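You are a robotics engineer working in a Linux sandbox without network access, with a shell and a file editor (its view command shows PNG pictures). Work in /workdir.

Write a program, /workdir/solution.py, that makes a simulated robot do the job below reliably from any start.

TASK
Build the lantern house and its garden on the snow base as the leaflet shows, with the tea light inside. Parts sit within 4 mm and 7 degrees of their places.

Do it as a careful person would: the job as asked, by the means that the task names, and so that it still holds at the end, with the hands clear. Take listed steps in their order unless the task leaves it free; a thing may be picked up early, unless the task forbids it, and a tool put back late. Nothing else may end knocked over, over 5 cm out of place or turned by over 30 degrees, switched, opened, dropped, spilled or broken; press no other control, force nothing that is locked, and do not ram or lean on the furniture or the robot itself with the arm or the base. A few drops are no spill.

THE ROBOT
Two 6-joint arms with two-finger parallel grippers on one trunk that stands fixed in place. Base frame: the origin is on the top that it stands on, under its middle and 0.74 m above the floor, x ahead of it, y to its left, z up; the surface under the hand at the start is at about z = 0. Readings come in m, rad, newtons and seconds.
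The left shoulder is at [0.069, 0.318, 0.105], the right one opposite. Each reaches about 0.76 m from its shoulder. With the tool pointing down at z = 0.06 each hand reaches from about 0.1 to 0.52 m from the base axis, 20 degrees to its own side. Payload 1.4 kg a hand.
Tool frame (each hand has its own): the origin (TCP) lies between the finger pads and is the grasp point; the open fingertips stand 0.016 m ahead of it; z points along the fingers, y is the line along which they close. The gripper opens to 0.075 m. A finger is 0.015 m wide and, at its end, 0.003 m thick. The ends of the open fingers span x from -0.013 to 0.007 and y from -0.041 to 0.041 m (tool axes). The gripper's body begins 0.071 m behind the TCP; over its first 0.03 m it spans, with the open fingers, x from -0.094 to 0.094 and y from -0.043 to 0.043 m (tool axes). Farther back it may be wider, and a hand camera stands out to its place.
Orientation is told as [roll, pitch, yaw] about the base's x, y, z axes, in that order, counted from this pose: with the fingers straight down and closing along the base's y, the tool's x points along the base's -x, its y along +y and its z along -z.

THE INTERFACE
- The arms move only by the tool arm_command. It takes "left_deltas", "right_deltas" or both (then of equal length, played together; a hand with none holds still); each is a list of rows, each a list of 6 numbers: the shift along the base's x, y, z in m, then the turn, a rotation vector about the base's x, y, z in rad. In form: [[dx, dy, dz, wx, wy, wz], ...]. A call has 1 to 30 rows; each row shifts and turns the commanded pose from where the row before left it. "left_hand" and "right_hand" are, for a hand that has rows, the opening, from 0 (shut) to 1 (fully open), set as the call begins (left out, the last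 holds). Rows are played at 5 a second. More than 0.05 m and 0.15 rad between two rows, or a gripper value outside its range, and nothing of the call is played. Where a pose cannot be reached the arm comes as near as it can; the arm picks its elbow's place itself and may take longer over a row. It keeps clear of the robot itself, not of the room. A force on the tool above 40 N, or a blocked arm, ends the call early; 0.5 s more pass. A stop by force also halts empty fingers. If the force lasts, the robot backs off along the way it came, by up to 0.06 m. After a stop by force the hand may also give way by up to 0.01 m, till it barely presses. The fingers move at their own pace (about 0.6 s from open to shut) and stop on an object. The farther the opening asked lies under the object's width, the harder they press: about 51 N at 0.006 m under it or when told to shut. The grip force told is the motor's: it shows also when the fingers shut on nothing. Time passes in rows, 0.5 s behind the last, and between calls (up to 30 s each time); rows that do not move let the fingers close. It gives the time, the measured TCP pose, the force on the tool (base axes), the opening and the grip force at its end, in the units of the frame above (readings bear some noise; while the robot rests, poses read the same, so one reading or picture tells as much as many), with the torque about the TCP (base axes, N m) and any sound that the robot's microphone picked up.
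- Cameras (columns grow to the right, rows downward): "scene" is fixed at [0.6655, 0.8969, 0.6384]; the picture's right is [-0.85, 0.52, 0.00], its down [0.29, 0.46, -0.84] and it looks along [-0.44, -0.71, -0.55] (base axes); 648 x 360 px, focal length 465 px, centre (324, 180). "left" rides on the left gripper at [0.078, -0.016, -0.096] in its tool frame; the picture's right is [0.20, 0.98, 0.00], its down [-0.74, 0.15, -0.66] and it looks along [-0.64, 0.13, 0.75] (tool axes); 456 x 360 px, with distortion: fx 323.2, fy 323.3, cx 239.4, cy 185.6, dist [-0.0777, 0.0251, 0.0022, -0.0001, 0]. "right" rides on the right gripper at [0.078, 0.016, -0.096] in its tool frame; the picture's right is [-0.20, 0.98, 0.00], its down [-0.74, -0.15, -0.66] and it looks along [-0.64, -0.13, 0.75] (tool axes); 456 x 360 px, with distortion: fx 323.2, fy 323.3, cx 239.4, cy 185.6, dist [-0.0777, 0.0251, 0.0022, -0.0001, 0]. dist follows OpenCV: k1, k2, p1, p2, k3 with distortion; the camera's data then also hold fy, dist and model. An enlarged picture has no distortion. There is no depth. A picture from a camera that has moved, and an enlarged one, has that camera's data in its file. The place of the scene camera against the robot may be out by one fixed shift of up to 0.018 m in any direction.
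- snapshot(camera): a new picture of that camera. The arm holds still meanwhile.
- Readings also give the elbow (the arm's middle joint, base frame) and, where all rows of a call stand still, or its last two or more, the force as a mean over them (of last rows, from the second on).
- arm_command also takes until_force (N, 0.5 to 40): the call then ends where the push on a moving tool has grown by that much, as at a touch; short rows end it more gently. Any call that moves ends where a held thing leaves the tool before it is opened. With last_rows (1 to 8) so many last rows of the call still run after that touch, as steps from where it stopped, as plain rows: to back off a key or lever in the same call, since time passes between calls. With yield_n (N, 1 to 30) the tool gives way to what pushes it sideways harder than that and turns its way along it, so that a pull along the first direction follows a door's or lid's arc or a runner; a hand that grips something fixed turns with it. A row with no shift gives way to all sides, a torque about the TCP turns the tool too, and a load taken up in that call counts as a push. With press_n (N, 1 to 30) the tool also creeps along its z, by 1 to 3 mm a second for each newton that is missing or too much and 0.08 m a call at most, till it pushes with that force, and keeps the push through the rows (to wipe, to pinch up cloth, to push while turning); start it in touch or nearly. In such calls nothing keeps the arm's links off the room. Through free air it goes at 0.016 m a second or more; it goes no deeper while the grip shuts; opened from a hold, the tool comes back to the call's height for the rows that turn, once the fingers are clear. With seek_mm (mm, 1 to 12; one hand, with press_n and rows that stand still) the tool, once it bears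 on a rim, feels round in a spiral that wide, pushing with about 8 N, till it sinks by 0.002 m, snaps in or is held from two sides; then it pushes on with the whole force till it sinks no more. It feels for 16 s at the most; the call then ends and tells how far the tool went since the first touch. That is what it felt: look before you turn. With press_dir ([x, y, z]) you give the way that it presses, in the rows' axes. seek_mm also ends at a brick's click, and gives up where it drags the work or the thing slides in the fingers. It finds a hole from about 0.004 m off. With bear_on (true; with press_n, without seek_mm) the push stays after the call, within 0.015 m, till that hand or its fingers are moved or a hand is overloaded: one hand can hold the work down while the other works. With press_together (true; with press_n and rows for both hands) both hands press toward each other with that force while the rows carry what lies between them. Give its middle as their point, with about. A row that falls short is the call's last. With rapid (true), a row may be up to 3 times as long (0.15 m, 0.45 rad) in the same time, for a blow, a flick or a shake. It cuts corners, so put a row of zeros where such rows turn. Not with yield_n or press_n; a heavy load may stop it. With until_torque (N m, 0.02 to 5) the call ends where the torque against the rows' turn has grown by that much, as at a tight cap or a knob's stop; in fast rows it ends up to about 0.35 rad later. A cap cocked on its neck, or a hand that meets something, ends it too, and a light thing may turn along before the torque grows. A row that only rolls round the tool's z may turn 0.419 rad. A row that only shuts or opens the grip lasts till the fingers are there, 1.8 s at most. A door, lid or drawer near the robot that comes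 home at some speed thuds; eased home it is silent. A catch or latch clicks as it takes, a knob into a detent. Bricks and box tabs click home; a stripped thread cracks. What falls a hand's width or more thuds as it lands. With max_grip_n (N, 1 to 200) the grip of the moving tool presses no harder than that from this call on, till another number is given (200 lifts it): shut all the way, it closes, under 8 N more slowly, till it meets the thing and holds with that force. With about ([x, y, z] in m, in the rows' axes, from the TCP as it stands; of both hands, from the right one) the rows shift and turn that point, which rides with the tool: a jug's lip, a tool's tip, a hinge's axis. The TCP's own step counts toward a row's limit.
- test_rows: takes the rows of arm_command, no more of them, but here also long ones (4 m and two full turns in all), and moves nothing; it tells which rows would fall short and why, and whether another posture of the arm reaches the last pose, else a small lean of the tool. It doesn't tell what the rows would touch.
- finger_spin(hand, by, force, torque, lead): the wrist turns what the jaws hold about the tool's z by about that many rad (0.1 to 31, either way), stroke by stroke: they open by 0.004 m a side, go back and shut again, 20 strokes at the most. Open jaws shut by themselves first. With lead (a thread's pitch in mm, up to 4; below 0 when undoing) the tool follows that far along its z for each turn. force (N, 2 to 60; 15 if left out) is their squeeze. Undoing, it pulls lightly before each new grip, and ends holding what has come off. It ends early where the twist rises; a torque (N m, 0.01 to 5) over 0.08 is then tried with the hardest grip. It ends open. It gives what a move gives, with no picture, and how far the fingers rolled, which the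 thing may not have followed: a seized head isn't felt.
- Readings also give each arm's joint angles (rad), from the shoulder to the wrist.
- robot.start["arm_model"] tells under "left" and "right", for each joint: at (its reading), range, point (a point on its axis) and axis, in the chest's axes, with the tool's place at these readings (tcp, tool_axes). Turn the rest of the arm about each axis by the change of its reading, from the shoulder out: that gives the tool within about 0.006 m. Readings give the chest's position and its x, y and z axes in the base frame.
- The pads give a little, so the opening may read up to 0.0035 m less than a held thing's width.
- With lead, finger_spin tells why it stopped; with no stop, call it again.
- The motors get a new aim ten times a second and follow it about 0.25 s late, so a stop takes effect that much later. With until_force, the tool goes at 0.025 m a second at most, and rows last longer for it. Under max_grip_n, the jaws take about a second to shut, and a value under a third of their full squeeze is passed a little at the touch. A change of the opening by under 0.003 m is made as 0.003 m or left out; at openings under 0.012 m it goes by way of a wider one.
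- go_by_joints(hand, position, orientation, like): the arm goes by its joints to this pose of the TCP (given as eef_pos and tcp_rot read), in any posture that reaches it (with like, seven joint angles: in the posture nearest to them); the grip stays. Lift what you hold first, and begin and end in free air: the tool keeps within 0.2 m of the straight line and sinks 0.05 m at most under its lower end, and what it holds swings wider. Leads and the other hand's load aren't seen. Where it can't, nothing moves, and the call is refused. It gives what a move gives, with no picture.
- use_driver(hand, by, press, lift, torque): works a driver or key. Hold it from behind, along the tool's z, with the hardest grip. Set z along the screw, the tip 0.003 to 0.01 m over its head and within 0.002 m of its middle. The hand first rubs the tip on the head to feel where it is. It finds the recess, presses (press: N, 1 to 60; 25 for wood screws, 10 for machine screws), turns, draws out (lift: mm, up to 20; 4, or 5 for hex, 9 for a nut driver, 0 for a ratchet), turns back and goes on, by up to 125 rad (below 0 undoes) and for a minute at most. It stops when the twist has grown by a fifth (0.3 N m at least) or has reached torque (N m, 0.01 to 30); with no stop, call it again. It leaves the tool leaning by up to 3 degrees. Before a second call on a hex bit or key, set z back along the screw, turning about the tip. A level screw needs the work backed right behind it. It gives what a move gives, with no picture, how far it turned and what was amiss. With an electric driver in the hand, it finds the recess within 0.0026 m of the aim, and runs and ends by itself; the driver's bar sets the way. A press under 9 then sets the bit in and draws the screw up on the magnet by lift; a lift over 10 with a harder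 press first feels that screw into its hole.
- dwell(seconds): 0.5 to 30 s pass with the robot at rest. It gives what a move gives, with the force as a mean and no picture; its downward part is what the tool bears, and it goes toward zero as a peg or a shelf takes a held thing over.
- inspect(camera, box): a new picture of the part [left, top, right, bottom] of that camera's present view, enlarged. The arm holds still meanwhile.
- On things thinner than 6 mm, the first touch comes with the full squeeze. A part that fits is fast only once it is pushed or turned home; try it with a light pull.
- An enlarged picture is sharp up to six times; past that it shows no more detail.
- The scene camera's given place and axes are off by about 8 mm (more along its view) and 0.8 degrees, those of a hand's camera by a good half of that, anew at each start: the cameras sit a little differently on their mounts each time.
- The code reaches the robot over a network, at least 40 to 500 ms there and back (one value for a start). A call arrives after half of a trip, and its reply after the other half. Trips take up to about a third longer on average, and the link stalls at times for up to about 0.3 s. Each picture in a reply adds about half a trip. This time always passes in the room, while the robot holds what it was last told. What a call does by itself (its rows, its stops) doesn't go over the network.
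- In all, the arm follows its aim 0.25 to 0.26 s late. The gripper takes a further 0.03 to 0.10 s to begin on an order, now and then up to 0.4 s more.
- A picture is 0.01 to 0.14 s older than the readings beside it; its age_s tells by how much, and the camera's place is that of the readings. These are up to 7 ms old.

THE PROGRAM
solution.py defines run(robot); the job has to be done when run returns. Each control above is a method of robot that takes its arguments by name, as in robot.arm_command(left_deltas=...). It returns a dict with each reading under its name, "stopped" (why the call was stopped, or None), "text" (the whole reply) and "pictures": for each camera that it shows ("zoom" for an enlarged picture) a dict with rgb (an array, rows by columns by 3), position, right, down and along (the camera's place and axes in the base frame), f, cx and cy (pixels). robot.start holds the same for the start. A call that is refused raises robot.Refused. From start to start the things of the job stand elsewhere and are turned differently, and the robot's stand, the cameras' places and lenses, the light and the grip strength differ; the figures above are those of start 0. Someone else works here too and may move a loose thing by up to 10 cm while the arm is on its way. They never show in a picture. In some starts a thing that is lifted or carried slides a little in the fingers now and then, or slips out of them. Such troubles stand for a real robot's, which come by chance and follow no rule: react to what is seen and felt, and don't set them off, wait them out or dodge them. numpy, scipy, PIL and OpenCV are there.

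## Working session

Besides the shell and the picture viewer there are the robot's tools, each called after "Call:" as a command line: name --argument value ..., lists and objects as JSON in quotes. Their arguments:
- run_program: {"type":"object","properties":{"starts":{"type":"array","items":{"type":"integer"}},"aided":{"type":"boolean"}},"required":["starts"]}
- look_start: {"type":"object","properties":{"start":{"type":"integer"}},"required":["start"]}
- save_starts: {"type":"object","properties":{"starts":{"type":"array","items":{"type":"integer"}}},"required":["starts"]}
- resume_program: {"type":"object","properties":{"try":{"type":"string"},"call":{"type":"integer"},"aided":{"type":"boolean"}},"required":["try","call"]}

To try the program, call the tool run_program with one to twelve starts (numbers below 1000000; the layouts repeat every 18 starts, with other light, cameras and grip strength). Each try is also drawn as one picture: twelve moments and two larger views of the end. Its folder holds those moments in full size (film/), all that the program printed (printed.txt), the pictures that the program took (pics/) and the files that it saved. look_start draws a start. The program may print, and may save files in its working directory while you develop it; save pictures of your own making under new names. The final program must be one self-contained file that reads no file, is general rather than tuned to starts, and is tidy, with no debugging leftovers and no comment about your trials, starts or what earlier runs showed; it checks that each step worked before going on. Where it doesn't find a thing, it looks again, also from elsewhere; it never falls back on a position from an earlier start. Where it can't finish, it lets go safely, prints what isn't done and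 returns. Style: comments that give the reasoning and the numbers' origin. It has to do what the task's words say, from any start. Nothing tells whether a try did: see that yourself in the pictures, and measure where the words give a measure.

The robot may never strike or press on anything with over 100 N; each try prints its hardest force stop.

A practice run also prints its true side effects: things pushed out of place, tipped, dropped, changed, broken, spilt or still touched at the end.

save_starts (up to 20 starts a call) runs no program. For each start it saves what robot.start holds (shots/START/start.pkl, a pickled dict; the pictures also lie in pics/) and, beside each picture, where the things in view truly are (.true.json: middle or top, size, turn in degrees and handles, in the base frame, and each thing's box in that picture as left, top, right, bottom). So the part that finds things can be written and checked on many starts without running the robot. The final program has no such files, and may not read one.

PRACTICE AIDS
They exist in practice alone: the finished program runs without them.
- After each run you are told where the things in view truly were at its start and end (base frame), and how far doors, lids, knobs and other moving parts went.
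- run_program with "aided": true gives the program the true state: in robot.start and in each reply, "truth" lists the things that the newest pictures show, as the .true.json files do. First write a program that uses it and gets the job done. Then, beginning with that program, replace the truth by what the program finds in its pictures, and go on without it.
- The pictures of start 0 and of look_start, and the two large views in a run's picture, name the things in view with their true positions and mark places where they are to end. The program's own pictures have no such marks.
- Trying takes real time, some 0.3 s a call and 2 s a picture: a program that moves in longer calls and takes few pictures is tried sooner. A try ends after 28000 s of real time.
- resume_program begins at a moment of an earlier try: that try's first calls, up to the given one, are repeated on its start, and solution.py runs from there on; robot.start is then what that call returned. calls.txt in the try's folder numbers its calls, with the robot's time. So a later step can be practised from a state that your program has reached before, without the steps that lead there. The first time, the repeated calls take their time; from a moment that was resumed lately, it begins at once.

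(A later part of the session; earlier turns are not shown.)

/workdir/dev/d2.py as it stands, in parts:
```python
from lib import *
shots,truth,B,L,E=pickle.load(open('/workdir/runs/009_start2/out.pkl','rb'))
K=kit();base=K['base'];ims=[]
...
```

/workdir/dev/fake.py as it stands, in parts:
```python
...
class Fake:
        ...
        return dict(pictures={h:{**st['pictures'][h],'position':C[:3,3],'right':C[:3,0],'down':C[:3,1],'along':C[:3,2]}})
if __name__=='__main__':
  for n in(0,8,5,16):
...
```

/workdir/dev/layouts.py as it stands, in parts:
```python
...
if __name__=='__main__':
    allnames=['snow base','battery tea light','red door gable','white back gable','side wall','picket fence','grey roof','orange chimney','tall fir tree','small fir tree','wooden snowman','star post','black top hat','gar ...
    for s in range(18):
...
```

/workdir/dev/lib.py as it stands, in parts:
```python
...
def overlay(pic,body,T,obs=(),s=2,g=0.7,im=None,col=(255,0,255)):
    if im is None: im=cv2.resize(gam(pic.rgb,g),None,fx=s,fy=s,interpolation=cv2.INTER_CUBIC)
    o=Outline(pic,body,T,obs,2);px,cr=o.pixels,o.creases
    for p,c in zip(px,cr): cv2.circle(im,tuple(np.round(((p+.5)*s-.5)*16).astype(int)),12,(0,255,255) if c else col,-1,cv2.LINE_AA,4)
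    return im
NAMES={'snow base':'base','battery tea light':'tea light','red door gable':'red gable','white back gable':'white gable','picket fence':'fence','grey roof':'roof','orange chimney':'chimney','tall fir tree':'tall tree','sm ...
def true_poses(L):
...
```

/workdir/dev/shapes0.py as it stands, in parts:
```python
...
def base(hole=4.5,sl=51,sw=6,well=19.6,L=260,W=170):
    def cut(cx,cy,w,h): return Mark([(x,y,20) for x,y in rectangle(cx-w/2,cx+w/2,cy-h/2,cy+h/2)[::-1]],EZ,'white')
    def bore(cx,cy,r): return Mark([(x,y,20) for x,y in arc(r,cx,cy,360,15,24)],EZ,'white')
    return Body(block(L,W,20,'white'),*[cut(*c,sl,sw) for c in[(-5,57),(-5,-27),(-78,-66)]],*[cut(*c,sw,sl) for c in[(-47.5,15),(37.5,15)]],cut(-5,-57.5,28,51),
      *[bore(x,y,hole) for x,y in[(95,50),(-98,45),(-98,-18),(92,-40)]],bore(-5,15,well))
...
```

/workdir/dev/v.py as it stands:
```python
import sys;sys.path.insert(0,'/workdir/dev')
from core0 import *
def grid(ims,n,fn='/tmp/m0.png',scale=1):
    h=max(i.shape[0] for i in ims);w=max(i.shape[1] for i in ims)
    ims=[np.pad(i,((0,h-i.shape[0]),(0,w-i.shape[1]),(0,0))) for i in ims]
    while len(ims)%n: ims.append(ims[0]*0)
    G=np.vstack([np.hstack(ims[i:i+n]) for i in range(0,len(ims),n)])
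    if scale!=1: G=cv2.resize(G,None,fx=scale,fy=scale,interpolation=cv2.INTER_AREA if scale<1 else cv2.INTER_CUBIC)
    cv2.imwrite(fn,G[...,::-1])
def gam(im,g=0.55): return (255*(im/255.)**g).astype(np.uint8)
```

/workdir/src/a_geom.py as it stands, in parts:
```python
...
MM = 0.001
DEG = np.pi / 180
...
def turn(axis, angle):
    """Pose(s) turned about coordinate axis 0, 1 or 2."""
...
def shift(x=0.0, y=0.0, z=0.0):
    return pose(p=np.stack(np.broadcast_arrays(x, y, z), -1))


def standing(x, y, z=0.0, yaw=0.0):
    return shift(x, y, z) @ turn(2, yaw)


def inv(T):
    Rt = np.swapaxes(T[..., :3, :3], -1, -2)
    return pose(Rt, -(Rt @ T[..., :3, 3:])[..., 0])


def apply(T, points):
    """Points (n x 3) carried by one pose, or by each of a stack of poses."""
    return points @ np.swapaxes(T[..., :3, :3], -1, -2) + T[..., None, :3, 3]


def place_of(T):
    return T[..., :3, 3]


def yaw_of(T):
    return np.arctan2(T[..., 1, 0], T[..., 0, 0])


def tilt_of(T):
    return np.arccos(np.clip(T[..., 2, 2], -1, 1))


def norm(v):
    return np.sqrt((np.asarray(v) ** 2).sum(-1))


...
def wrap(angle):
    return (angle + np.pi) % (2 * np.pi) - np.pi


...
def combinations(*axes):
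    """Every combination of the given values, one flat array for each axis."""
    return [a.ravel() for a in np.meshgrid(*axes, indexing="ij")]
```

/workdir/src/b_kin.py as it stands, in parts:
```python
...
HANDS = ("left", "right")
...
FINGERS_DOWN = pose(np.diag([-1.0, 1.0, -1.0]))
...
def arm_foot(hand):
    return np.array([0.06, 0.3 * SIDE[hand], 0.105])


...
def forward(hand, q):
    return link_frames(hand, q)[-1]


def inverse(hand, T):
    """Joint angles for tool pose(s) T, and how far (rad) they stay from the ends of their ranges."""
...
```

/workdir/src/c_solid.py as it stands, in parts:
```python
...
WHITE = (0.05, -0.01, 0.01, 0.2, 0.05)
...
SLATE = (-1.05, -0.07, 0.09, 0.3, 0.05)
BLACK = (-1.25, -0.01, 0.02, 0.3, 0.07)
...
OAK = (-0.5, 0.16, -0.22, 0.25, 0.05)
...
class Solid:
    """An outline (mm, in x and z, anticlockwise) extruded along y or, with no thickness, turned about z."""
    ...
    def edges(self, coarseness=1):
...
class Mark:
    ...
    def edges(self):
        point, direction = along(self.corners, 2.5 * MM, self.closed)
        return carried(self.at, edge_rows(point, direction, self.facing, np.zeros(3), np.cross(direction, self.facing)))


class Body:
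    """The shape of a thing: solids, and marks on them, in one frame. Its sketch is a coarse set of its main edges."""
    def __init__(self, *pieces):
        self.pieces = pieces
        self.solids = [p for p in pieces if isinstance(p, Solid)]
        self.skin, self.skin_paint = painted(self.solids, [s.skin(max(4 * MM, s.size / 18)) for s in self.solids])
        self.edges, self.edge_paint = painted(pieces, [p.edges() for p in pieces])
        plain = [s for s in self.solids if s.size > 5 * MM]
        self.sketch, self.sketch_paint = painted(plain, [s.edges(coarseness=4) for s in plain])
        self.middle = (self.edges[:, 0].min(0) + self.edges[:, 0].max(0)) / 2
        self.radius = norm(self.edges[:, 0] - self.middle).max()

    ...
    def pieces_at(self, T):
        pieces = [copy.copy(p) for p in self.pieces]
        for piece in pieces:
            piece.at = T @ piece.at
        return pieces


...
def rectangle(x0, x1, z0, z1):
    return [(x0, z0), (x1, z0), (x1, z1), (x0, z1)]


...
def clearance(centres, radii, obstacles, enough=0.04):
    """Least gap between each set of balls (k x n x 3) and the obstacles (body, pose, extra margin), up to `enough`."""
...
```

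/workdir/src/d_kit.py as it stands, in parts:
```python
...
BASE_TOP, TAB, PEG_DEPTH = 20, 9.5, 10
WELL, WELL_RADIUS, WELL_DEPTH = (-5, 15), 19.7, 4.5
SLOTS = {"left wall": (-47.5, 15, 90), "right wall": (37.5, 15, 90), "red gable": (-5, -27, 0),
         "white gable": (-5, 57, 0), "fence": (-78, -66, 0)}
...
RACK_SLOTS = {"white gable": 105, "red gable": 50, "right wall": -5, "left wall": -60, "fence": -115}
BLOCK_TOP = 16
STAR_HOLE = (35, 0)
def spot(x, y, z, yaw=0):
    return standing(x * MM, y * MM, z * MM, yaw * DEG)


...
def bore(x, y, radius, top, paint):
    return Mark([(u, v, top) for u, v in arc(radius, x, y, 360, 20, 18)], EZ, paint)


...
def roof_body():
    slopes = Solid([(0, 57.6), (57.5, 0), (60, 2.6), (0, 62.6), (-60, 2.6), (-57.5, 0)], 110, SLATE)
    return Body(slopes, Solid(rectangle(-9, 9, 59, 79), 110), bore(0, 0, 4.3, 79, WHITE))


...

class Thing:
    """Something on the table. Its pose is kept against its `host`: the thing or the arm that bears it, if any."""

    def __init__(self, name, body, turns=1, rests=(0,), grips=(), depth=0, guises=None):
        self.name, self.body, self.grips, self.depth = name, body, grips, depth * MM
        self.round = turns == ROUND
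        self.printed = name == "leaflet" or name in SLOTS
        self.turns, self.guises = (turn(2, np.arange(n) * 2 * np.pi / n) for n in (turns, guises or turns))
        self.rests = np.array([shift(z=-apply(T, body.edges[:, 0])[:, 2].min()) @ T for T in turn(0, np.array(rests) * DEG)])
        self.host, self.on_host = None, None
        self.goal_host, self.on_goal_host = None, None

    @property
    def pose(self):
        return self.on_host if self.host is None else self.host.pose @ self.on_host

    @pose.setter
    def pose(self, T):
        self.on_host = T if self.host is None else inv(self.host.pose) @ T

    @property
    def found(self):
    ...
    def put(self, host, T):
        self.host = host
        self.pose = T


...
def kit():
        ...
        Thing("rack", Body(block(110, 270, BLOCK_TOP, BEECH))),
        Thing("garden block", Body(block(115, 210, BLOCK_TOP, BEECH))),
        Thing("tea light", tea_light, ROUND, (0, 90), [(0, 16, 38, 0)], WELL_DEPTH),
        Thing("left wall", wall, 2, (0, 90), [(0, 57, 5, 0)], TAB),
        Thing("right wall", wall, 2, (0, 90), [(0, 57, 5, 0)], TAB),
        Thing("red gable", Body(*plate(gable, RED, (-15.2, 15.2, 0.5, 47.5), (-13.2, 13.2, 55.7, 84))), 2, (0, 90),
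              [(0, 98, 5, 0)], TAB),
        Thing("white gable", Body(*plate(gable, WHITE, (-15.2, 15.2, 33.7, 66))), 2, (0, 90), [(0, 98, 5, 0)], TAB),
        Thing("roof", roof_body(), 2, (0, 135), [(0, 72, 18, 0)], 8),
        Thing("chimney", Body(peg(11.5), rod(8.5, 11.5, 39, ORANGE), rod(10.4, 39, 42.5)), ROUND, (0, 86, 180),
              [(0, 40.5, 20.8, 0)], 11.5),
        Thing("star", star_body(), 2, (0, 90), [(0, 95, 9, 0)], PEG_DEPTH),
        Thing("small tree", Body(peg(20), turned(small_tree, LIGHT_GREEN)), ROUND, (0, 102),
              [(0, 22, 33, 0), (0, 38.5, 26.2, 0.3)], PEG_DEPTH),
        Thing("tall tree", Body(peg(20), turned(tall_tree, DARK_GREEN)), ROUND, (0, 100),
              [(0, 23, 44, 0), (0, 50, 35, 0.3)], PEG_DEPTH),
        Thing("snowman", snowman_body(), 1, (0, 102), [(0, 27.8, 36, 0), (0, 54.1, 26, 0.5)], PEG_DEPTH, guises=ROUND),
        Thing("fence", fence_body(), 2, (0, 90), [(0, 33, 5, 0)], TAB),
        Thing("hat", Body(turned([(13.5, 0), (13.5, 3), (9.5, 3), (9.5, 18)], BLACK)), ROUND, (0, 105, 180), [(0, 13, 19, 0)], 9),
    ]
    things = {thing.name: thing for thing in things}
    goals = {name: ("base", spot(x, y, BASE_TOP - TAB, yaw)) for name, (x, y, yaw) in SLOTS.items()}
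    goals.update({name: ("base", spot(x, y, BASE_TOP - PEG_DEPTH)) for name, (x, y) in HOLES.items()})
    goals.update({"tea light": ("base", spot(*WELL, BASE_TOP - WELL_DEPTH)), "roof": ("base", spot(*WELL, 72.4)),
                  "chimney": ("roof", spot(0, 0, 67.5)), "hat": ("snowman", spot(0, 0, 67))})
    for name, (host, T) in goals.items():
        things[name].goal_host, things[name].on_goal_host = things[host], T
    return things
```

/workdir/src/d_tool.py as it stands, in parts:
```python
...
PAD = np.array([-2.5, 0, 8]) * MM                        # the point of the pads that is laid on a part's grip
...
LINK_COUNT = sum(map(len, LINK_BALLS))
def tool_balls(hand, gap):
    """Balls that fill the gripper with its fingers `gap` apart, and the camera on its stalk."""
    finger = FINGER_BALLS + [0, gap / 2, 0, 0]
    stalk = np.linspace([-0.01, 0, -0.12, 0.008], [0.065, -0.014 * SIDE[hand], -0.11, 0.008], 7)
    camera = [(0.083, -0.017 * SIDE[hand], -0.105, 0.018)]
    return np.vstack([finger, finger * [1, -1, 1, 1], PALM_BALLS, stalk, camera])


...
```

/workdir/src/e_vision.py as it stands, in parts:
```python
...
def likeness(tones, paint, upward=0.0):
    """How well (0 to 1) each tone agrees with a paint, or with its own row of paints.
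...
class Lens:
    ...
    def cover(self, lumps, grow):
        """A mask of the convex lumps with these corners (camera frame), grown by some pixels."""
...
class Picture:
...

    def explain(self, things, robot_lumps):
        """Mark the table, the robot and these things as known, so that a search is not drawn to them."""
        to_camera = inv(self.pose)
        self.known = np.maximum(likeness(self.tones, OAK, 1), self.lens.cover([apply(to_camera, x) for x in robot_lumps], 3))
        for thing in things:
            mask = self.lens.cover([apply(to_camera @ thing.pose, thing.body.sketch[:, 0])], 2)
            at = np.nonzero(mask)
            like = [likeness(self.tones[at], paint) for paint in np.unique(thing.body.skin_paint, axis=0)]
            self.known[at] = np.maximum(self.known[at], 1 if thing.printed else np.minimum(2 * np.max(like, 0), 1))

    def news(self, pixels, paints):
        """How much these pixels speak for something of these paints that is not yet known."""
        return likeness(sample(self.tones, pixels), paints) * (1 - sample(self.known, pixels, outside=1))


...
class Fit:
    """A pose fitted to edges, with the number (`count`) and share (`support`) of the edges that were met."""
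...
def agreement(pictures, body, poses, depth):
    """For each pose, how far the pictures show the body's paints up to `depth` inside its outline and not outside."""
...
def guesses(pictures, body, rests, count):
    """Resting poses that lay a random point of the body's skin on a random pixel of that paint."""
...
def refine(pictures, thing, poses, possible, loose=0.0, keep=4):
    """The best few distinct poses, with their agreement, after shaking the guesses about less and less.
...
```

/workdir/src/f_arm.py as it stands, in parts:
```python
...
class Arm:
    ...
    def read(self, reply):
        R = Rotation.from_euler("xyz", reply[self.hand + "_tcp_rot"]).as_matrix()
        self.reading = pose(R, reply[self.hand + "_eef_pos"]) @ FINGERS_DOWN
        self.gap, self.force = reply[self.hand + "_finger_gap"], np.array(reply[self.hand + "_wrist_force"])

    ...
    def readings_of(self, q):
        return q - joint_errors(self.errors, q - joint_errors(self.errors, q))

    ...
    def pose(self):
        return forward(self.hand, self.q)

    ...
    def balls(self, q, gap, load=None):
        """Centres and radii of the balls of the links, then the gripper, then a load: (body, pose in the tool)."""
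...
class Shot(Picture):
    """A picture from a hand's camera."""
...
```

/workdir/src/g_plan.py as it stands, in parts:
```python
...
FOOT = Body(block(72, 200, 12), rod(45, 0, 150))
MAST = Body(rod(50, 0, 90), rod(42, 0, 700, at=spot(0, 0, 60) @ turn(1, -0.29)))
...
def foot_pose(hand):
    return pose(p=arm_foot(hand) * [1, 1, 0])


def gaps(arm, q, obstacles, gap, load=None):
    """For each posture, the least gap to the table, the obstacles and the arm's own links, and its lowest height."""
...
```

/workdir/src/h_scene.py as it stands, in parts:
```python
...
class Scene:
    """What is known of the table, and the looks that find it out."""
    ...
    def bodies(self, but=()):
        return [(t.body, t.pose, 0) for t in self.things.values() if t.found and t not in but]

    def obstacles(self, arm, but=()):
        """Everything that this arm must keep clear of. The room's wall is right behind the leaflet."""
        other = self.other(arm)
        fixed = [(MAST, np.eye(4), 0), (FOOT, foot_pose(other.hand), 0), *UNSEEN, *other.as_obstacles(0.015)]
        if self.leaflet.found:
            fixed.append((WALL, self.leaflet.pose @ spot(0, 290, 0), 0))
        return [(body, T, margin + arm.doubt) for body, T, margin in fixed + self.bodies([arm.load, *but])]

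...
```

```bash
cd /workdir/dev; cat layouts.py; cat > off.py <<'E'
# rebuild a Scene from a saved survey
from lib import *
from fake import Fake
def rundir(n): return f'/workdir/runs/{"010" if n<9 else "011"}_start{n}'
def rebuild(n):
    shots,truth,B,L,E=pickle.load(open(rundir(n)+'/out.pkl','rb'))
    R=Fake(n);Shot.sight_fingers=lambda s:[];sc=Scene(R)
    for a,(e,m) in zip(sc.arms,E): a.errors,a.nominal_mount,a.doubt=e,m,0;a.reading=forward(a.hand,a.readings_of(sc.parking[a]))
    for x in shots:
        rgb,f,c,d,T,bl,hand,q,gap,reading=x;a=sc.arms[HANDS.index(hand)];C=reading@a.nominal_mount
        keep=a.reading;a.reading=reading
        s=Shot(a,dict(rgb=rgb,f=f[0],fy=f[1],cx=c[0],cy=c[1],dist=d,position=C[:3,3],right=C[:3,0],down=C[:3,1],along=C[:3,2]))
        if hasattr(sc,'robot_lumps'): s.robot_lumps=sc.robot_lumps()
        a.reading=keep;sc.shots.append(s)
    sc.base.pose=B;sc.leaflet.pose=L
    P={}
    for t in truth:
        nm=NAMES.get(t['name'])
        if nm: P[nm]=t
    walls=sorted([t for t in truth if t['name']=='side wall'],key=lambda t:norm(np.array(t['centre'])-P['red gable']['centre']))
    P['right wall'],P['left wall']=walls[0],walls[-1]
    M=B@inv(standing(*P['base']['centre'][:2],0,P['base']['yaw']*DEG))
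    return sc,{k:(apply(M,np.array([t['centre']]))[0],t['yaw']*DEG+yaw_of(M),t['tilt']) for k,t in P.items()}
def show(sc,ks,names=None,s=1.0,n=3):
    ims=[]
    for k in ks:
        im=cv2.resize(gam(sc.shots[k].rgb,0.8),None,fx=s,fy=s,interpolation=cv2.INTER_CUBIC)
        for t in sc.things.values():
            if t.found and (names is None or t.name in names): overlay(sc.shots[k],t.body,t.pose,s=s,im=im)
        ims.append(im)
    grid(ims,n)
if __name__=='__main__':
    sc,P=rebuild(int(sys.argv[1]));grid([cv2.resize(s.rgb.astype(np.uint8),(266,210),interpolation=cv2.INTER_AREA) for s in sc.shots],5)
E
python off.py 1
```

```text
import json,glob,pickle,numpy as np
def layout(s):
    things=[]
    for f in sorted(glob.glob(f'/workdir/shots/{s}/pics/*.true.json')):
        for t in json.load(open(f))['things']:
            if not any(t['name']==u['name'] and np.allclose(t['centre'],u['centre'],atol=2e-3) for u in things): things.append(t)
    return things
if __name__=='__main__':
    allnames=['snow base','battery tea light','red door gable','white back gable','side wall','picket fence','grey roof','orange chimney','tall fir tree','small fir tree','wooden snowman','star post','black top hat','garden block','wall block','lantern house leaflet']
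    for s in range(18):
        L=layout(s);n=[t['name'] for t in L]
        print(s,len(L),'missing',[a for a in allnames if a not in n],'extra',[a for a in n if a not in allnames], n.count('side wall'))
```

View /tmp/m0.png

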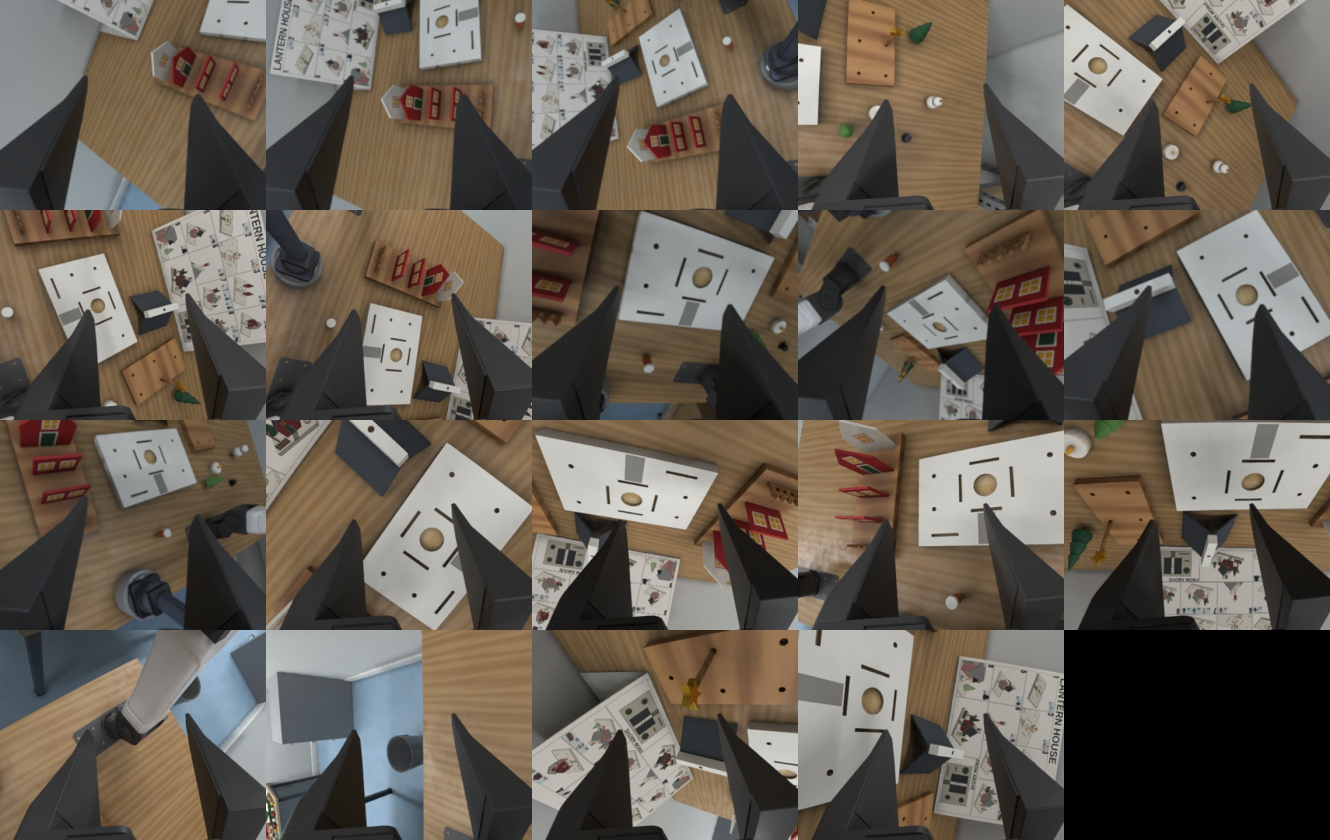

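```bash
cd /workdir/dev; python - <<'E'
p='/workdir/src/e_vision.py';s=open(p).read()
a=s.index("    def explain(self");b=s.index("    def news(self")
s=s[:a]+'''    def explain(self, lumps, paints=None):
        """Mark the pixels that these convex lumps cover as known, so that a search is not drawn to them.

        With paints, pixels of other colours stay unexplained: they belong to something in front."""
        at = np.nonzero(self.lens.cover([apply(inv(self.pose), lump) for lump in lumps], 2))
        like = 1 if paints is None else 2 * np.max([likeness(self.tones[at], paint) for paint in paints], 0)
        self.known[at] = np.maximum(self.known[at], np.minimum(like, 1))

'''+s[b:]
open(p,'w').write(s)
p='/workdir/src/c_solid.py';s=open(p).read()
s=s.replace('''        self.middle = (self.edges[:, 0].min(0)''','''        self.lumps, self.paints = [s.edges(coarseness=4)[:, 0] for s in plain], {s.paint for s in plain}
        self.middle = (self.edges[:, 0].min(0)''')
open(p,'w').write(s)
E
cat > t6.py <<'E'
from off import *
import multiprocessing as mp
CUBE=np.stack(combinations(*[[-1,1]]*3),1)*0.8
def robot_lumps(self):
    L=[apply(T,x) for body,T in [(MAST,np.eye(4))]+[(FOOT,foot_pose(h)) for h in HANDS] for x in body.lumps]
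    for a in self.arms:
        c,r=a.balls(a.q,a.gap);L+=[c[k]+r[k]*CUBE for k in range(LINK_COUNT)]
    return L
Scene.robot_lumps=robot_lumps
def explain(sc,shots,but=()):
    for s in shots:
        s.known=likeness(s.tones,OAK,1);s.explain(s.robot_lumps,(BLACK,SLATE,WHITE))
        for t in sc.things.values():
            if t.found and t not in but: s.explain([apply(t.pose,x) for x in t.body.lumps],None if t.printed else t.body.paints)
def search(self,thing,shots):
    poses, values = refine(shots, thing, guesses(shots, thing.body, thing.rests, 3000), self.within_reach)
    if thing.name in('rack','garden block'): poses=np.vstack([poses[:2],poses[:2]@turn(2,np.pi)]);values=np.r_[values[:2],values[:2]]
    fits = [Fit(thing.body, T, shots, [0.02, 0.02, 0.002, 0.01, 0.01, 0.2], obstacles=self.bodies([thing]), reaches=(8, 6, 4, 3)) for T in poses]
    values=agreement(shots,thing.body,np.array([f.pose for f in fits]),0.1*thing.body.radius)
    return sorted(zip(fits, values), key=lambda x: -x[0].support * x[1])
def one(n):
    sc,P=rebuild(n);K=sc.things;shots=sc.shots[:-4];out=[]
    cargo={'rack':{k:spot(0,y,6.5) for k,y in RACK_SLOTS.items()},'garden block':{'star':spot(*STAR_HOLE,6)}}
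    for name in ('rack','garden block','roof','tall tree','small tree','snowman','tea light','chimney','hat'):
        t0=time.time();explain(sc,shots);t=K[name];sought=t
        if name in cargo: sought=Thing(name,Body(*t.body.pieces,*[p for k,T in cargo[name].items() for p in K[k].body.pieces_at(T)]),guises=2)
        r=search(sc,sought,shots)
        if not r: out.append(f'{name[:7]} NONE');continue
        t.pose=r[0][0].pose
        for k,T in cargo.get(name,{}).items(): K[k].put(t,t.pose@T)
        def err(f): return norm(apply(f.pose,(t.body.middle*[0,0,1])[None])[0]-P[name][0])/MM if name in P else -1
        f,v=r[0];false=[f2.support*v2 for f2,v2 in r if err(f2)>30]
        ye=wrap(yaw_of(f.pose)-P[name][1])/DEG if name in cargo and name in P else 0
        out.append(f"{name[:7]} {'!!' if err(f)>12 or abs(ye)>5 else ''}{err(f):.0f} {f.support:.2f}*{v:.2f}/{max(false,default=0):.2f}"+(' lie' if tilt_of(f.pose)>0.5 else ''))
    return f'{n}: '+' | '.join(out)
if __name__=='__main__':
    t=time.time()
    with mp.Pool(2) as p:
        for r in p.imap(one,[int(x) for x in sys.argv[1:]] or range(18)): print(r,flush=True)
    print(time.time()-t)
E
OMP_NUM_THREADS=1 python t6.py
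```

```text
0: rack 3 0.47*0.30/0.02 | garden  5 0.60*0.40/0.00 | roof 2 0.61*0.52/0.07 | tall tr 7 0.73*0.39/0.07 | small t 1 0.36*0.36/0.00 | snowman 4 0.32*0.33/0.00 | tea lig 3 0.49*0.60/0.00 | chimney !!13 0.46*0.24/0.03 | hat 2 0.55*0.50/0.12
1: rack 1 0.53*0.38/0.00 | garden  4 0.57*0.47/0.00 | roof 3 0.61*0.55/0.08 | tall tr 5 0.62*0.39/0.08 | small t 6 0.51*0.49/0.00 | snowman 6 0.38*0.35/0.00 | tea lig 2 0.52*0.50/0.00 | chimney 3 0.52*0.35/0.02 | hat 2 0.58*0.50/0.00 lie
2: rack 1 0.55*0.30/0.00 | garden  2 0.67*0.36/0.06 | roof 2 0.67*0.50/0.10 | tall tr 1 0.61*0.49/0.04 | small t !!38 0.52*0.24/0.12 lie | snowman 1 0.37*0.34/0.00 | tea lig 2 0.42*0.47/0.00 | chimney 3 0.54*0.34/0.05 | hat 4 0.49*0.57/0.13
3: rack 1 0.56*0.35/0.05 | garden  1 0.58*0.45/0.00 | roof 1 0.63*0.47/0.09 | tall tr 2 0.73*0.47/0.09 | small t 2 0.56*0.49/0.00 | snowman 1 0.29*0.32/0.00 | tea lig 3 0.70*0.67/0.00 | chimney 2 0.57*0.40/0.02 | hat 1 0.55*0.44/0.00
4: rack 3 0.53*0.36/0.01 | garden  5 0.55*0.43/0.00 | roof 2 0.51*0.48/0.07 | tall tr 3 0.50*0.42/0.08 | small t 2 0.55*0.50/0.00 | snowman 3 0.36*0.40/0.00 | tea lig 2 0.51*0.59/0.00 | chimney 3 0.67*0.48/0.00 | hat 6 0.45*0.39/0.00 lie
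5: rack 2 0.45*0.32/0.00 | garden  1 0.63*0.36/0.09 | roof 1 0.56*0.54/0.00 | tall tr 1 0.57*0.43/0.03 | small t 1 0.69*0.39/0.00 lie | snowman 1 0.27*0.33/0.00 | tea lig 1 0.43*0.41/0.00 | chimney 1 0.57*0.36/0.00 | hat 1 0.74*0.65/0.17
6: rack 3 0.52*0.32/0.03 | garden  2 0.54*0.45/0.10 | roof 3 0.68*0.54/0.10 | tall tr 2 0.59*0.44/0.06 | small t 5 0.55*0.37/0.09 | snowman 11 0.34*0.30/0.03 | tea lig 2 0.60*0.58/0.00 | chimney 2 0.41*0.34/0.02 | hat 6 0.56*0.55/0.00
7: rack 3 0.56*0.36/0.02 | garden  2 0.57*0.44/0.00 | roof 2 0.48*0.49/0.05 | tall tr 6 0.49*0.36/0.09 | small t 2 0.47*0.47/0.07 | snowman 5 0.43*0.35/0.00 | tea lig 5 0.56*0.56/0.00 | chimney 2 0.53*0.37/0.04 | hat 4 0.51*0.57/0.00
8: rack 6 0.60*0.38/0.05 | garden  3 0.63*0.45/0.00 | roof 3 0.55*0.46/0.04 | tall tr 4 0.49*0.45/0.06 | small t 4 0.49*0.49/0.05 | snowman 3 0.53*0.38/0.00 | tea lig 4 0.57*0.56/0.00 | chimney 2 0.62*0.45/0.00 | hat 3 0.55*0.51/0.00
9: rack 3 0.53*0.35/0.00 | garden  2 0.53*0.43/0.00 | roof 4 0.49*0.53/0.05 | tall tr 4 0.51*0.41/0.10 | small t 4 0.53*0.43/0.10 | snowman 4 0.39*0.28/0.00 | tea lig 5 0.43*0.46/0.00 | chimney 4 0.46*0.34/0.05 | hat !!693 0.61*0.35/0.21 lie
10: rack 4 0.60*0.35/0.02 | garden  3 0.56*0.45/0.10 | roof 4 0.56*0.51/0.08 | tall tr 6 0.63*0.37/0.09 | small t 3 0.44*0.49/0.00 | snowman 2 0.24*0.33/0.00 | tea lig 2 0.45*0.56/0.00 | chimney 2 0.57*0.41/0.00 | hat 2 0.56*0.62/0.23
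11: rack 2 0.59*0.33/0.03 | garden  3 0.38*0.37/0.05 | roof 2 0.57*0.63/0.08 | tall tr 4 0.59*0.38/0.06 | small t 2 0.52*0.49/0.03 | snowman 6 0.43*0.37/0.00 lie | tea lig 1 0.48*0.45/0.00 | chimney 4 0.64*0.27/0.00 | hat 6 0.56*0.55/0.00 lie
12: rack 5 0.60*0.33/0.04 | garden  2 0.67*0.44/0.00 | roof 3 0.58*0.47/0.06 | tall tr 3 0.63*0.50/0.05 | small t 5 0.56*0.51/0.04 | snowman 2 0.30*0.34/0.00 | tea lig 3 0.67*0.58/0.00 | chimney 3 0.64*0.47/0.00 | hat 2 0.55*0.70/0.00
13: rack 4 0.39*0.27/0.01 | garden  2 0.50*0.36/0.08 | roof 2 0.62*0.53/0.09 | tall tr 4 0.48*0.38/0.06 | small t 4 0.56*0.32/0.11 | snowman 4 0.25*0.31/0.00 | tea lig 2 0.50*0.52/0.00 | chimney 6 0.48*0.30/0.00 | hat 6 0.49*0.45/0.00 lie
14: rack 2 0.62*0.36/0.02 | garden  2 0.63*0.43/0.00 | roof 2 0.62*0.53/0.00 | tall tr 5 0.65*0.42/0.14 | small t 12 0.91*0.40/0.06 | snowman !!188 0.25*0.27/0.07 lie | tea lig 2 0.66*0.30/0.02 | chimney 2 0.59*0.42/0.00 | hat 1 0.64*0.53/0.00
15: rack 0 0.48*0.35/0.00 | garden  2 0.55*0.46/0.00 | roof 3 0.49*0.46/0.05 | tall tr 4 0.62*0.47/0.08 | small t 1 0.43*0.43/0.05 | snowman 7 0.26*0.35/0.02 | tea lig 3 0.47*0.62/0.00 | chimney 2 0.57*0.46/0.00 | hat 1 0.55*0.59/0.00
16: rack 2 0.74*0.37/0.00 | garden  1 0.69*0.47/0.00 | roof 0 0.66*0.49/0.07 | tall tr 2 0.59*0.35/0.06 | small t 1 0.56*0.53/0.04 | snowman 2 0.41*0.33/0.00 | tea lig 1 0.58*0.70/0.00 | chimney 1 0.77*0.44/0.00 | hat 2 0.80*0.55/0.00
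17: rack 2 0.51*0.35/0.04 | garden  1 0.52*0.44/0.00 | roof 0 0.56*0.57/0.05 | tall tr 2 0.72*0.49/0.06 | small t 3 0.51*0.50/0.00 | snowman 4 0.26*0.38/0.00 | tea lig 4 0.38*0.44/0.00 | chimney 4 0.49*0.35/0.03 | hat 3 0.72*0.42/0.19
441.26354718208313
```

```bash
cd /workdir/dev; python - <<'E'
p='/workdir/src/d_kit.py';s=open(p).read()
a=s.index("class Thing:");b=s.index("    @property\n    def pose(self):")
s=s[:a]+'''class Thing:
    """Something on the table. Its pose is kept against its `host`: the thing or the arm that bears it, if any."""

    def __init__(self, name, body, turns=1, rests=(0,), grips=(), depth=0, guises=None):
        self.name, self.body, self.grips, self.depth = name, body, grips, depth * MM
        self.printed = name == "leaflet" or name in SLOTS
        self.turns, self.guises = (turn(2, np.arange(n) * 2 * np.pi / n) for n in (turns, guises or turns))
        self.rests = np.array([shift(z=-apply(T, body.edges[:, 0])[:, 2].min()) @ T for T in turn(0, np.array(rests) * DEG)])
        self.host, self.on_host = None, None
        self.goal_host, self.on_goal_host = None, None
        self.cargo = {}                                  # what it comes with, and where

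'''+s[b:]
s=s.replace('''    slopes = Solid([(0, 57.6), (57.5, 0), (60, 2.6), (0, 62.6), (-60, 2.6), (-57.5, 0)], 110, SLATE)
    return Body(slopes, Solid(rectangle(-9, 9, 59, 79), 110), bore(0, 0, 4.3, 79, WHITE))''','''    """The ridge runs along x."""
    slopes = Solid([(0, 57.6), (57.5, 0), (60, 2.6), (0, 62.6), (-60, 2.6), (-57.5, 0)], 110, SLATE, spot(0, 0, 0, 90))
    return Body(slopes, Solid(rectangle(-55, 55, 59, 79), 18), bore(0, 0, 4.3, 79, WHITE))''')
s=s.replace('"roof": ("base", spot(*WELL, 72.4))','"roof": ("base", spot(*WELL, 72.4, 90))')
s=s.replace("[(0, 13, 19, 0)]","[(0, 14.5, 19, 0)]").replace("[(0, 72, 18, 0)]","[(0, 74, 18, 0)]")
s=s.replace('''        things[name].goal_host, things[name].on_goal_host = things[host], T
''','''        things[name].goal_host, things[name].on_goal_host = things[host], T
    things["rack"].cargo = {things[name]: spot(0, y, BLOCK_TOP - TAB) for name, y in RACK_SLOTS.items()}
    things["garden block"].cargo = {things["star"]: spot(*STAR_HOLE, BLOCK_TOP - PEG_DEPTH)}
''')
open(p,'w').write(s)
E
cat > /workdir/src/i_grasp.py <<'E'


# ---------------------------------------------------------------- how to hold a part

LEANS = np.arange(-100, 101, 5) * DEG                    # about the closing line; below 0 the camera sinks
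SPARE = 0.012                                            # the fingers open this much wider than the part
BACK = 0.045                                             # the hand comes in, and leaves, along the fingers from this far
HOVER = 0.018                                            # a part is carried to and from this height over its seat


def shortfall(value, least, enough):
    """A price that is nil from `enough` on, 1 at `least` and endless below."""
    return np.where(value < least, np.inf, np.clip((enough - value) / (enough - least), 0, 1) ** 2)


class Holds:
    """The ways in which an arm can hold a thing: tool poses in the thing's frame, by grip and lean, and by turn."""

    def __init__(self, arm, thing):
        self.arm, self.thing = arm, thing
        which, lean = combinations(np.arange(len(thing.grips)), LEANS)
        x, z, self.widths, price = (np.array(thing.grips, float)[which] * [MM, MM, MM, 1]).T
        self.tools = thing.guises @ (shift(x, 0, z) @ turn(1, lean) @ FINGERS_DOWN @ pose(p=-PAD))[:, None]
        self.prices = np.zeros(self.tools.shape[:2])
        for k, width in enumerate(self.widths):
            shut, opened = (tool_balls(arm.hand, width + spare) for spare in (2 * MM, SPARE))
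            shut, opened = (clearance(apply(self.tools[k], b[:, :3]), b[:, 3], [(thing.body, np.eye(4), 0)]) for b in (shut, opened))
            foot = place_of(inv(self.tools[k, 0] @ arm.mount))
            off_centre = np.arctan2(norm(foot[:2]), foot[2])
            self.prices[k] = price[k] + shortfall(shut, 0, MM) + shortfall(opened, 2 * MM, 5 * MM) + (off_centre / 0.5) ** 2

    def prices_at(self, T, obstacles, rise):
        """The price of each hold for taking the thing from pose T, or leaving it there."""
        tools = T @ self.tools
        ways = np.stack([tools @ shift(z=-back) for back in (0, BACK / 2, BACK)] + [shift(z=up) @ tools for up in (rise / 2, rise)])
        q, room = self.arm.reach(ways)
        reach = norm((place_of(tools) - arm_foot(self.arm.hand))[..., :2])
        prices = self.prices + 3 * shortfall(room.min(0), 0.05, 0.3) + (np.pi - tilt_of(tools)) ** 2 + (reach / 0.55) ** 4
        for width in np.unique(self.widths):
            k = np.nonzero(np.isfinite(prices) & (self.widths == width)[:, None])
            if len(k[0]):
                have, low = gaps(self.arm, q[:, k[0], k[1]].reshape(-1, 6), obstacles, width + SPARE)
                prices[k] += 4 * shortfall(np.minimum(have, low).reshape(len(ways), -1).min(0), 2 * MM, 0.012)
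        return prices
E
cat > t7.py <<'E'
from off import *
def true_scene(n):
    sc,P=rebuild(n);K=sc.things
    for k,(c,yaw,tilt) in P.items():
        t=K[k]
        if k in('base','leaflet'):continue
        if k=='roof':yaw+=np.pi/2
        T=standing(c[0],c[1],0,yaw)
        if tilt>45: T=T@turn(2,np.pi/2)@t.rests[1];T=pose(p=(c-apply(T,(t.body.middle*[0,0,1])[None])[0])*[1,1,0])@T
        t.pose=T@shift(z=0.0065*(k in SLOTS or k=='star'))
    if not K['rack'].found:K['rack'].pose=K['right wall'].pose@spot(0,5,-6.5)
    return sc
if __name__=='__main__':
  for n in [int(x) for x in sys.argv[1:]] or range(18):
    sc=true_scene(n);out=[];t0=time.time()
    for t in sc.things.values():
        if not t.grips:continue
        if t.found:
          best=(np.inf,'X');info=''
          for a in sc.arms:
            H=Holds(a,t);ob=sc.obstacles(a,[t]);pk=H.prices_at(t.pose,ob,t.depth+HOVER);pl=H.prices_at(t.goal,ob,t.depth+HOVER)
            tot=pk+(pl.min(1,keepdims=True) if len(t.turns)>1 else pl);i=np.unravel_index(tot.argmin(),tot.shape)
            info+=f'{a.hand[0]}{pk.min():.0f},{pl.min():.0f}'
            if tot[i]<best[0]:best=(tot[i],f'{a.hand[0]}{LEANS[i[0]%len(LEANS)]/DEG:.0f}')
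          out.append(f'{t.name[:2]+t.name[-2:]} {best[1]}:{best[0]:.1f}'+(f'[{info}]' if best[0]>6 else ''))
        t.put(t.goal_host,t.goal)
    print(n,' '.join(out),round(time.time()-t0))
E
python t7.py
```

```text
0 teht l0:4.0 lell l-10:1.2 rill l-15:1.4 rele l-25:3.7 whle l-30:4.6 roof l-30:3.8 chey l-25:2.9 star l-35:5.0 smee l0:1.5 taee l-20:4.1 snan l0:0.8 fece l-10:2.8 haat l-10:2.4 6
1 teht r0:3.9 lell r-15:1.2 rill r-15:1.2 rele r-25:3.0 whle r-35:4.0 roof r-25:1.9 chey r-30:1.1 star r-25:3.0 smee r0:0.9 taee r-10:4.0 snan r0:0.6 fece r-10:2.2 haat r-5:2.2 5
2 teht l5:5.1 lell l-15:1.1 rill l-15:1.3 rele l-30:3.1 whle l-35:3.8 roof l-30:2.8 chey l-30:1.2 star l-25:5.5 smee l10:1.1 taee l10:1.0 snan l10:1.1 fece X:inf[l0,2rinf,inf] haat l-10:2.5 6
3 teht r5:4.6 lell l-5:0.9 rill l-15:1.2 rele l-20:3.8 whle l-30:6.3[l3,1rinf,2] roof l-30:3.3 chey l-25:1.5 star r-25:4.2 smee r10:1.3 taee X:inf[linf,1r0,inf] snan X:inf[linf,1r2,0] fece l40:1.6 haat r-10:2.4 5
4 teht r20:6.2[l2,4r2,3] lell l-15:1.1 rill l-30:2.1 rele l-20:2.2 whle l-25:2.9 roof r-25:2.7 chey r-25:1.5 star r-15:5.2 smee r10:1.1 taee r-10:4.1 snan r-20:4.7 fece r-10:3.5 haat r-5:2.1 5
5 teht l0:4.0 lell l-10:1.1 rill l-10:1.1 rele l-20:3.3 whle l-20:4.1 roof l-20:2.1 chey l-25:1.3 star l-25:4.1 smee X:inf[l1,1r1,1] taee l0:3.7 snan r-20:3.7 fece l-10:2.7 haat l-5:2.1 5
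6 teht l20:5.1 lell l-5:0.7 rill l-5:0.8 rele l35:1.6 whle l30:1.8 roof l-25:2.2 chey l-25:1.3 star r-35:5.3 smee r-20:2.4 taee l15:1.3 snan r-35:4.2 fece l20:2.4 haat r-10:2.6 6
7 teht r0:3.9 lell r-10:1.1 rill r-15:1.3 rele r-25:3.0 whle r-35:4.1 roof r-15:2.9 chey r-25:1.2 star r-20:3.2 smee r10:1.2 taee r-5:2.7 snan X:inf[linf,5r4,0] fece r-5:2.1 haat r-5:2.2 5
8 teht r0:4.2 lell r-15:1.5 rill r-15:1.5 rele r-25:3.1 whle r-30:3.8 roof r-15:3.2 chey r-25:1.5 star r-20:4.3 smee r10:1.0 taee r-5:3.0 snan r-10:2.0 fece r-10:2.5 haat r-5:2.2 5
9 teht r0:4.2 lell l-15:1.1 rill l30:1.9 rele l-20:2.9 whle l-25:4.1 roof r-35:3.5 chey r-30:1.4 star X:inf[l6,1rinf,1] smee r10:1.4 taee r-35:5.5 snan r5:0.6 fece l-40:2.7 haat r-10:2.3 5
10 teht r0:4.1 lell l-15:1.8 rill l-20:2.3 rele r-55:7.6[linf,1r5,1] whle r-60:9.1[linf,2r5,1] roof r-35:3.4 chey r-25:1.4 star X:inf[l7,1r3,1] smee r10:1.0 taee r-25:5.9 snan r-30:2.7 fece l-35:4.8 haat r-5:2.3 5
11 teht l0:3.9 lell l-20:1.7 rill l-20:1.9 rele l-35:4.2 whle l-40:5.3 roof l-30:3.0 chey l-20:2.9 star l-15:6.0[l1,4r1,inf] smee l10:1.0 taee l20:1.5 snan X:inf[l1,0r0,3] fece l-25:4.9 haat l-10:2.3 5
12 teht r5:5.2 lell l-5:0.8 rill l-5:0.8 rele l20:4.1 whle X:inf[linf,1rinf,2] roof l-25:2.3 chey r-30:2.4 star r-40:6.8[l3,2r1,4] smee r5:1.2 taee l-20:4.0 snan l20:1.2 fece l-10:2.5 haat l-10:2.9 6
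13 teht l0:4.2 lell l-10:1.0 rill l-10:1.1 rele l-20:3.5 whle l-25:4.1 roof l-15:3.0 chey l45:7.1[l2,1rinf,2] star l-30:4.2 smee l10:1.0 taee l5:4.0 snan r-25:2.5 fece l-10:2.6 haat r-25:4.8 6
14 teht r0:4.0 lell r-15:1.4 rill r-20:1.8 rele l-30:4.2 whle l-40:5.7 roof r-20:2.1 chey r-25:1.3 star r-20:2.2 smee r10:1.6 taee r-30:5.5 snan r25:0.9 fece r-5:2.3 haat r-5:2.2 5
15 teht l0:4.2 lell l-5:0.9 rill l-15:1.3 rele l-15:4.5 whle X:inf[linf,2rinf,2] roof l-20:3.6 chey r-30:1.6 star l-50:7.5[l4,0rinf,2] smee r-15:1.4 taee X:inf[linf,1r1,inf] snan r5:0.6 fece l40:1.8 haat r-10:2.5 5
16 teht l0:4.2 lell l-5:0.9 rill l-10:1.3 rele l-20:4.1 whle X:inf[l3,1rinf,2] roof l-30:3.0 chey r-30:2.3 star r-25:5.5 smee r10:1.4 taee X:inf[linf,1r0,inf] snan l-5:1.1 fece l40:1.6 haat r10:2.4 5
17 teht r5:5.0 lell l-5:0.8 rill l-10:1.2 rele r-75:13.4[linf,1r7,1] whle X:inf[linf,1r11,2] roof l-30:3.3 chey l-25:1.6 star r-25:4.6 smee r10:1.7 taee l-50:6.0 snan r-25:2.5 fece l-25:4.3 haat r10:2.4 5
```

```bash
cd /workdir/dev; cat > r1.py <<'E'
from lib import *
z=np.arange(0,0.3,0.002)
for name,Rm in (('std',np.eye(4)),('roll90',turn(2,np.pi/2)),('side30',turn(2,np.pi/2)@turn(1,-0.5)),('side-30',turn(2,np.pi/2)@turn(1,0.5)),('side50',turn(2,np.pi/2)@turn(1,-0.87)),('roll90 out5',turn(1,-5*DEG)@turn(2,np.pi/2)),('roll90 out10',turn(1,-10*DEG)@turn(2,np.pi/2))):
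  for need in (0.0,0.06):
    o=[]
    for r in np.arange(0.1,0.56,0.04):
        q,room=inverse('left',shift(0.06+r,0.3,z)@Rm@FINGERS_DOWN);ok=room>need
        o.append(f'{r:.2f}:{z[ok].max() if ok.any() else 0:.3f}')
    print(name,need,' '.join(o))
q,room=inverse('left',shift(0.06+0.42,0.3,np.array([0.06,0.1,0.12,0.14]))@turn(2,np.pi/2)@FINGERS_DOWN);print(q,room)
E
python r1.py
```

```text
std 0.0 0.10:0.148 0.14:0.166 0.18:0.176 0.22:0.180 0.26:0.176 0.30:0.168 0.34:0.152 0.38:0.128 0.42:0.090 0.46:0.030 0.50:0.000 0.54:0.000
std 0.06 0.10:0.132 0.14:0.150 0.18:0.160 0.22:0.164 0.26:0.162 0.30:0.154 0.34:0.138 0.38:0.114 0.42:0.078 0.46:0.022 0.50:0.000 0.54:0.000
roll90 0.0 0.10:0.126 0.14:0.150 0.18:0.166 0.22:0.176 0.26:0.180 0.30:0.176 0.34:0.168 0.38:0.152 0.42:0.128 0.46:0.092 0.50:0.036 0.54:0.000
roll90 0.06 0.10:0.110 0.14:0.134 0.18:0.150 0.22:0.160 0.26:0.164 0.30:0.162 0.34:0.154 0.38:0.138 0.42:0.116 0.46:0.080 0.50:0.026 0.54:0.000
side30 0.0 0.10:0.082 0.14:0.114 0.18:0.138 0.22:0.150 0.26:0.158 0.30:0.158 0.34:0.150 0.38:0.136 0.42:0.114 0.46:0.078 0.50:0.022 0.54:0.000
side30 0.06 0.10:0.000 0.14:0.100 0.18:0.122 0.22:0.136 0.26:0.142 0.30:0.142 0.34:0.136 0.38:0.122 0.42:0.100 0.46:0.066 0.50:0.010 0.54:0.000
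side-30 0.0 0.10:0.114 0.14:0.132 0.18:0.148 0.22:0.160 0.26:0.164 0.30:0.164 0.34:0.158 0.38:0.142 0.42:0.118 0.46:0.080 0.50:0.000 0.54:0.000
side-30 0.06 0.10:0.100 0.14:0.118 0.18:0.134 0.22:0.144 0.26:0.150 0.30:0.150 0.34:0.142 0.38:0.128 0.42:0.104 0.46:0.064 0.50:0.000 0.54:0.000
side50 0.0 0.10:0.000 0.14:0.000 0.18:0.000 0.22:0.000 0.26:0.000 0.30:0.110 0.34:0.106 0.38:0.094 0.42:0.070 0.46:0.034 0.50:0.000 0.54:0.000
side50 0.06 0.10:0.000 0.14:0.000 0.18:0.000 0.22:0.000 0.26:0.000 0.30:0.000 0.34:0.090 0.38:0.078 0.42:0.054 0.46:0.016 0.50:0.000 0.54:0.000
roll90 out5 0.0 0.10:0.136 0.14:0.164 0.18:0.182 0.22:0.194 0.26:0.200 0.30:0.200 0.34:0.194 0.38:0.182 0.42:0.162 0.46:0.130 0.50:0.084 0.54:0.000
roll90 out5 0.06 0.10:0.118 0.14:0.146 0.18:0.166 0.22:0.178 0.26:0.186 0.30:0.186 0.34:0.180 0.38:0.168 0.42:0.148 0.46:0.120 0.50:0.076 0.54:0.000
roll90 out10 0.0 0.10:0.144 0.14:0.176 0.18:0.200 0.22:0.214 0.26:0.222 0.30:0.224 0.34:0.220 0.38:0.210 0.42:0.192 0.46:0.166 0.50:0.126 0.54:0.044
roll90 out10 0.06 0.10:0.124 0.14:0.158 0.18:0.182 0.22:0.198 0.26:0.208 0.30:0.210 0.34:0.206 0.38:0.198 0.42:0.180 0.46:0.156 0.50:0.118 0.54:0.038
[[-0.1044  0.6087  1.2867  1.2462  1.5708  1.4664]
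 [-0.1044  0.6077  1.1296  1.4043  1.5708  1.4664]
 [-0.1044  0.6196  1.0306  1.4914  1.5708  1.4664]
 [-0.1044  0.6431  0.9111  1.5873  1.5708  1.4664]] [ 0.2898  0.1317  0.0446 -0.0513]
```

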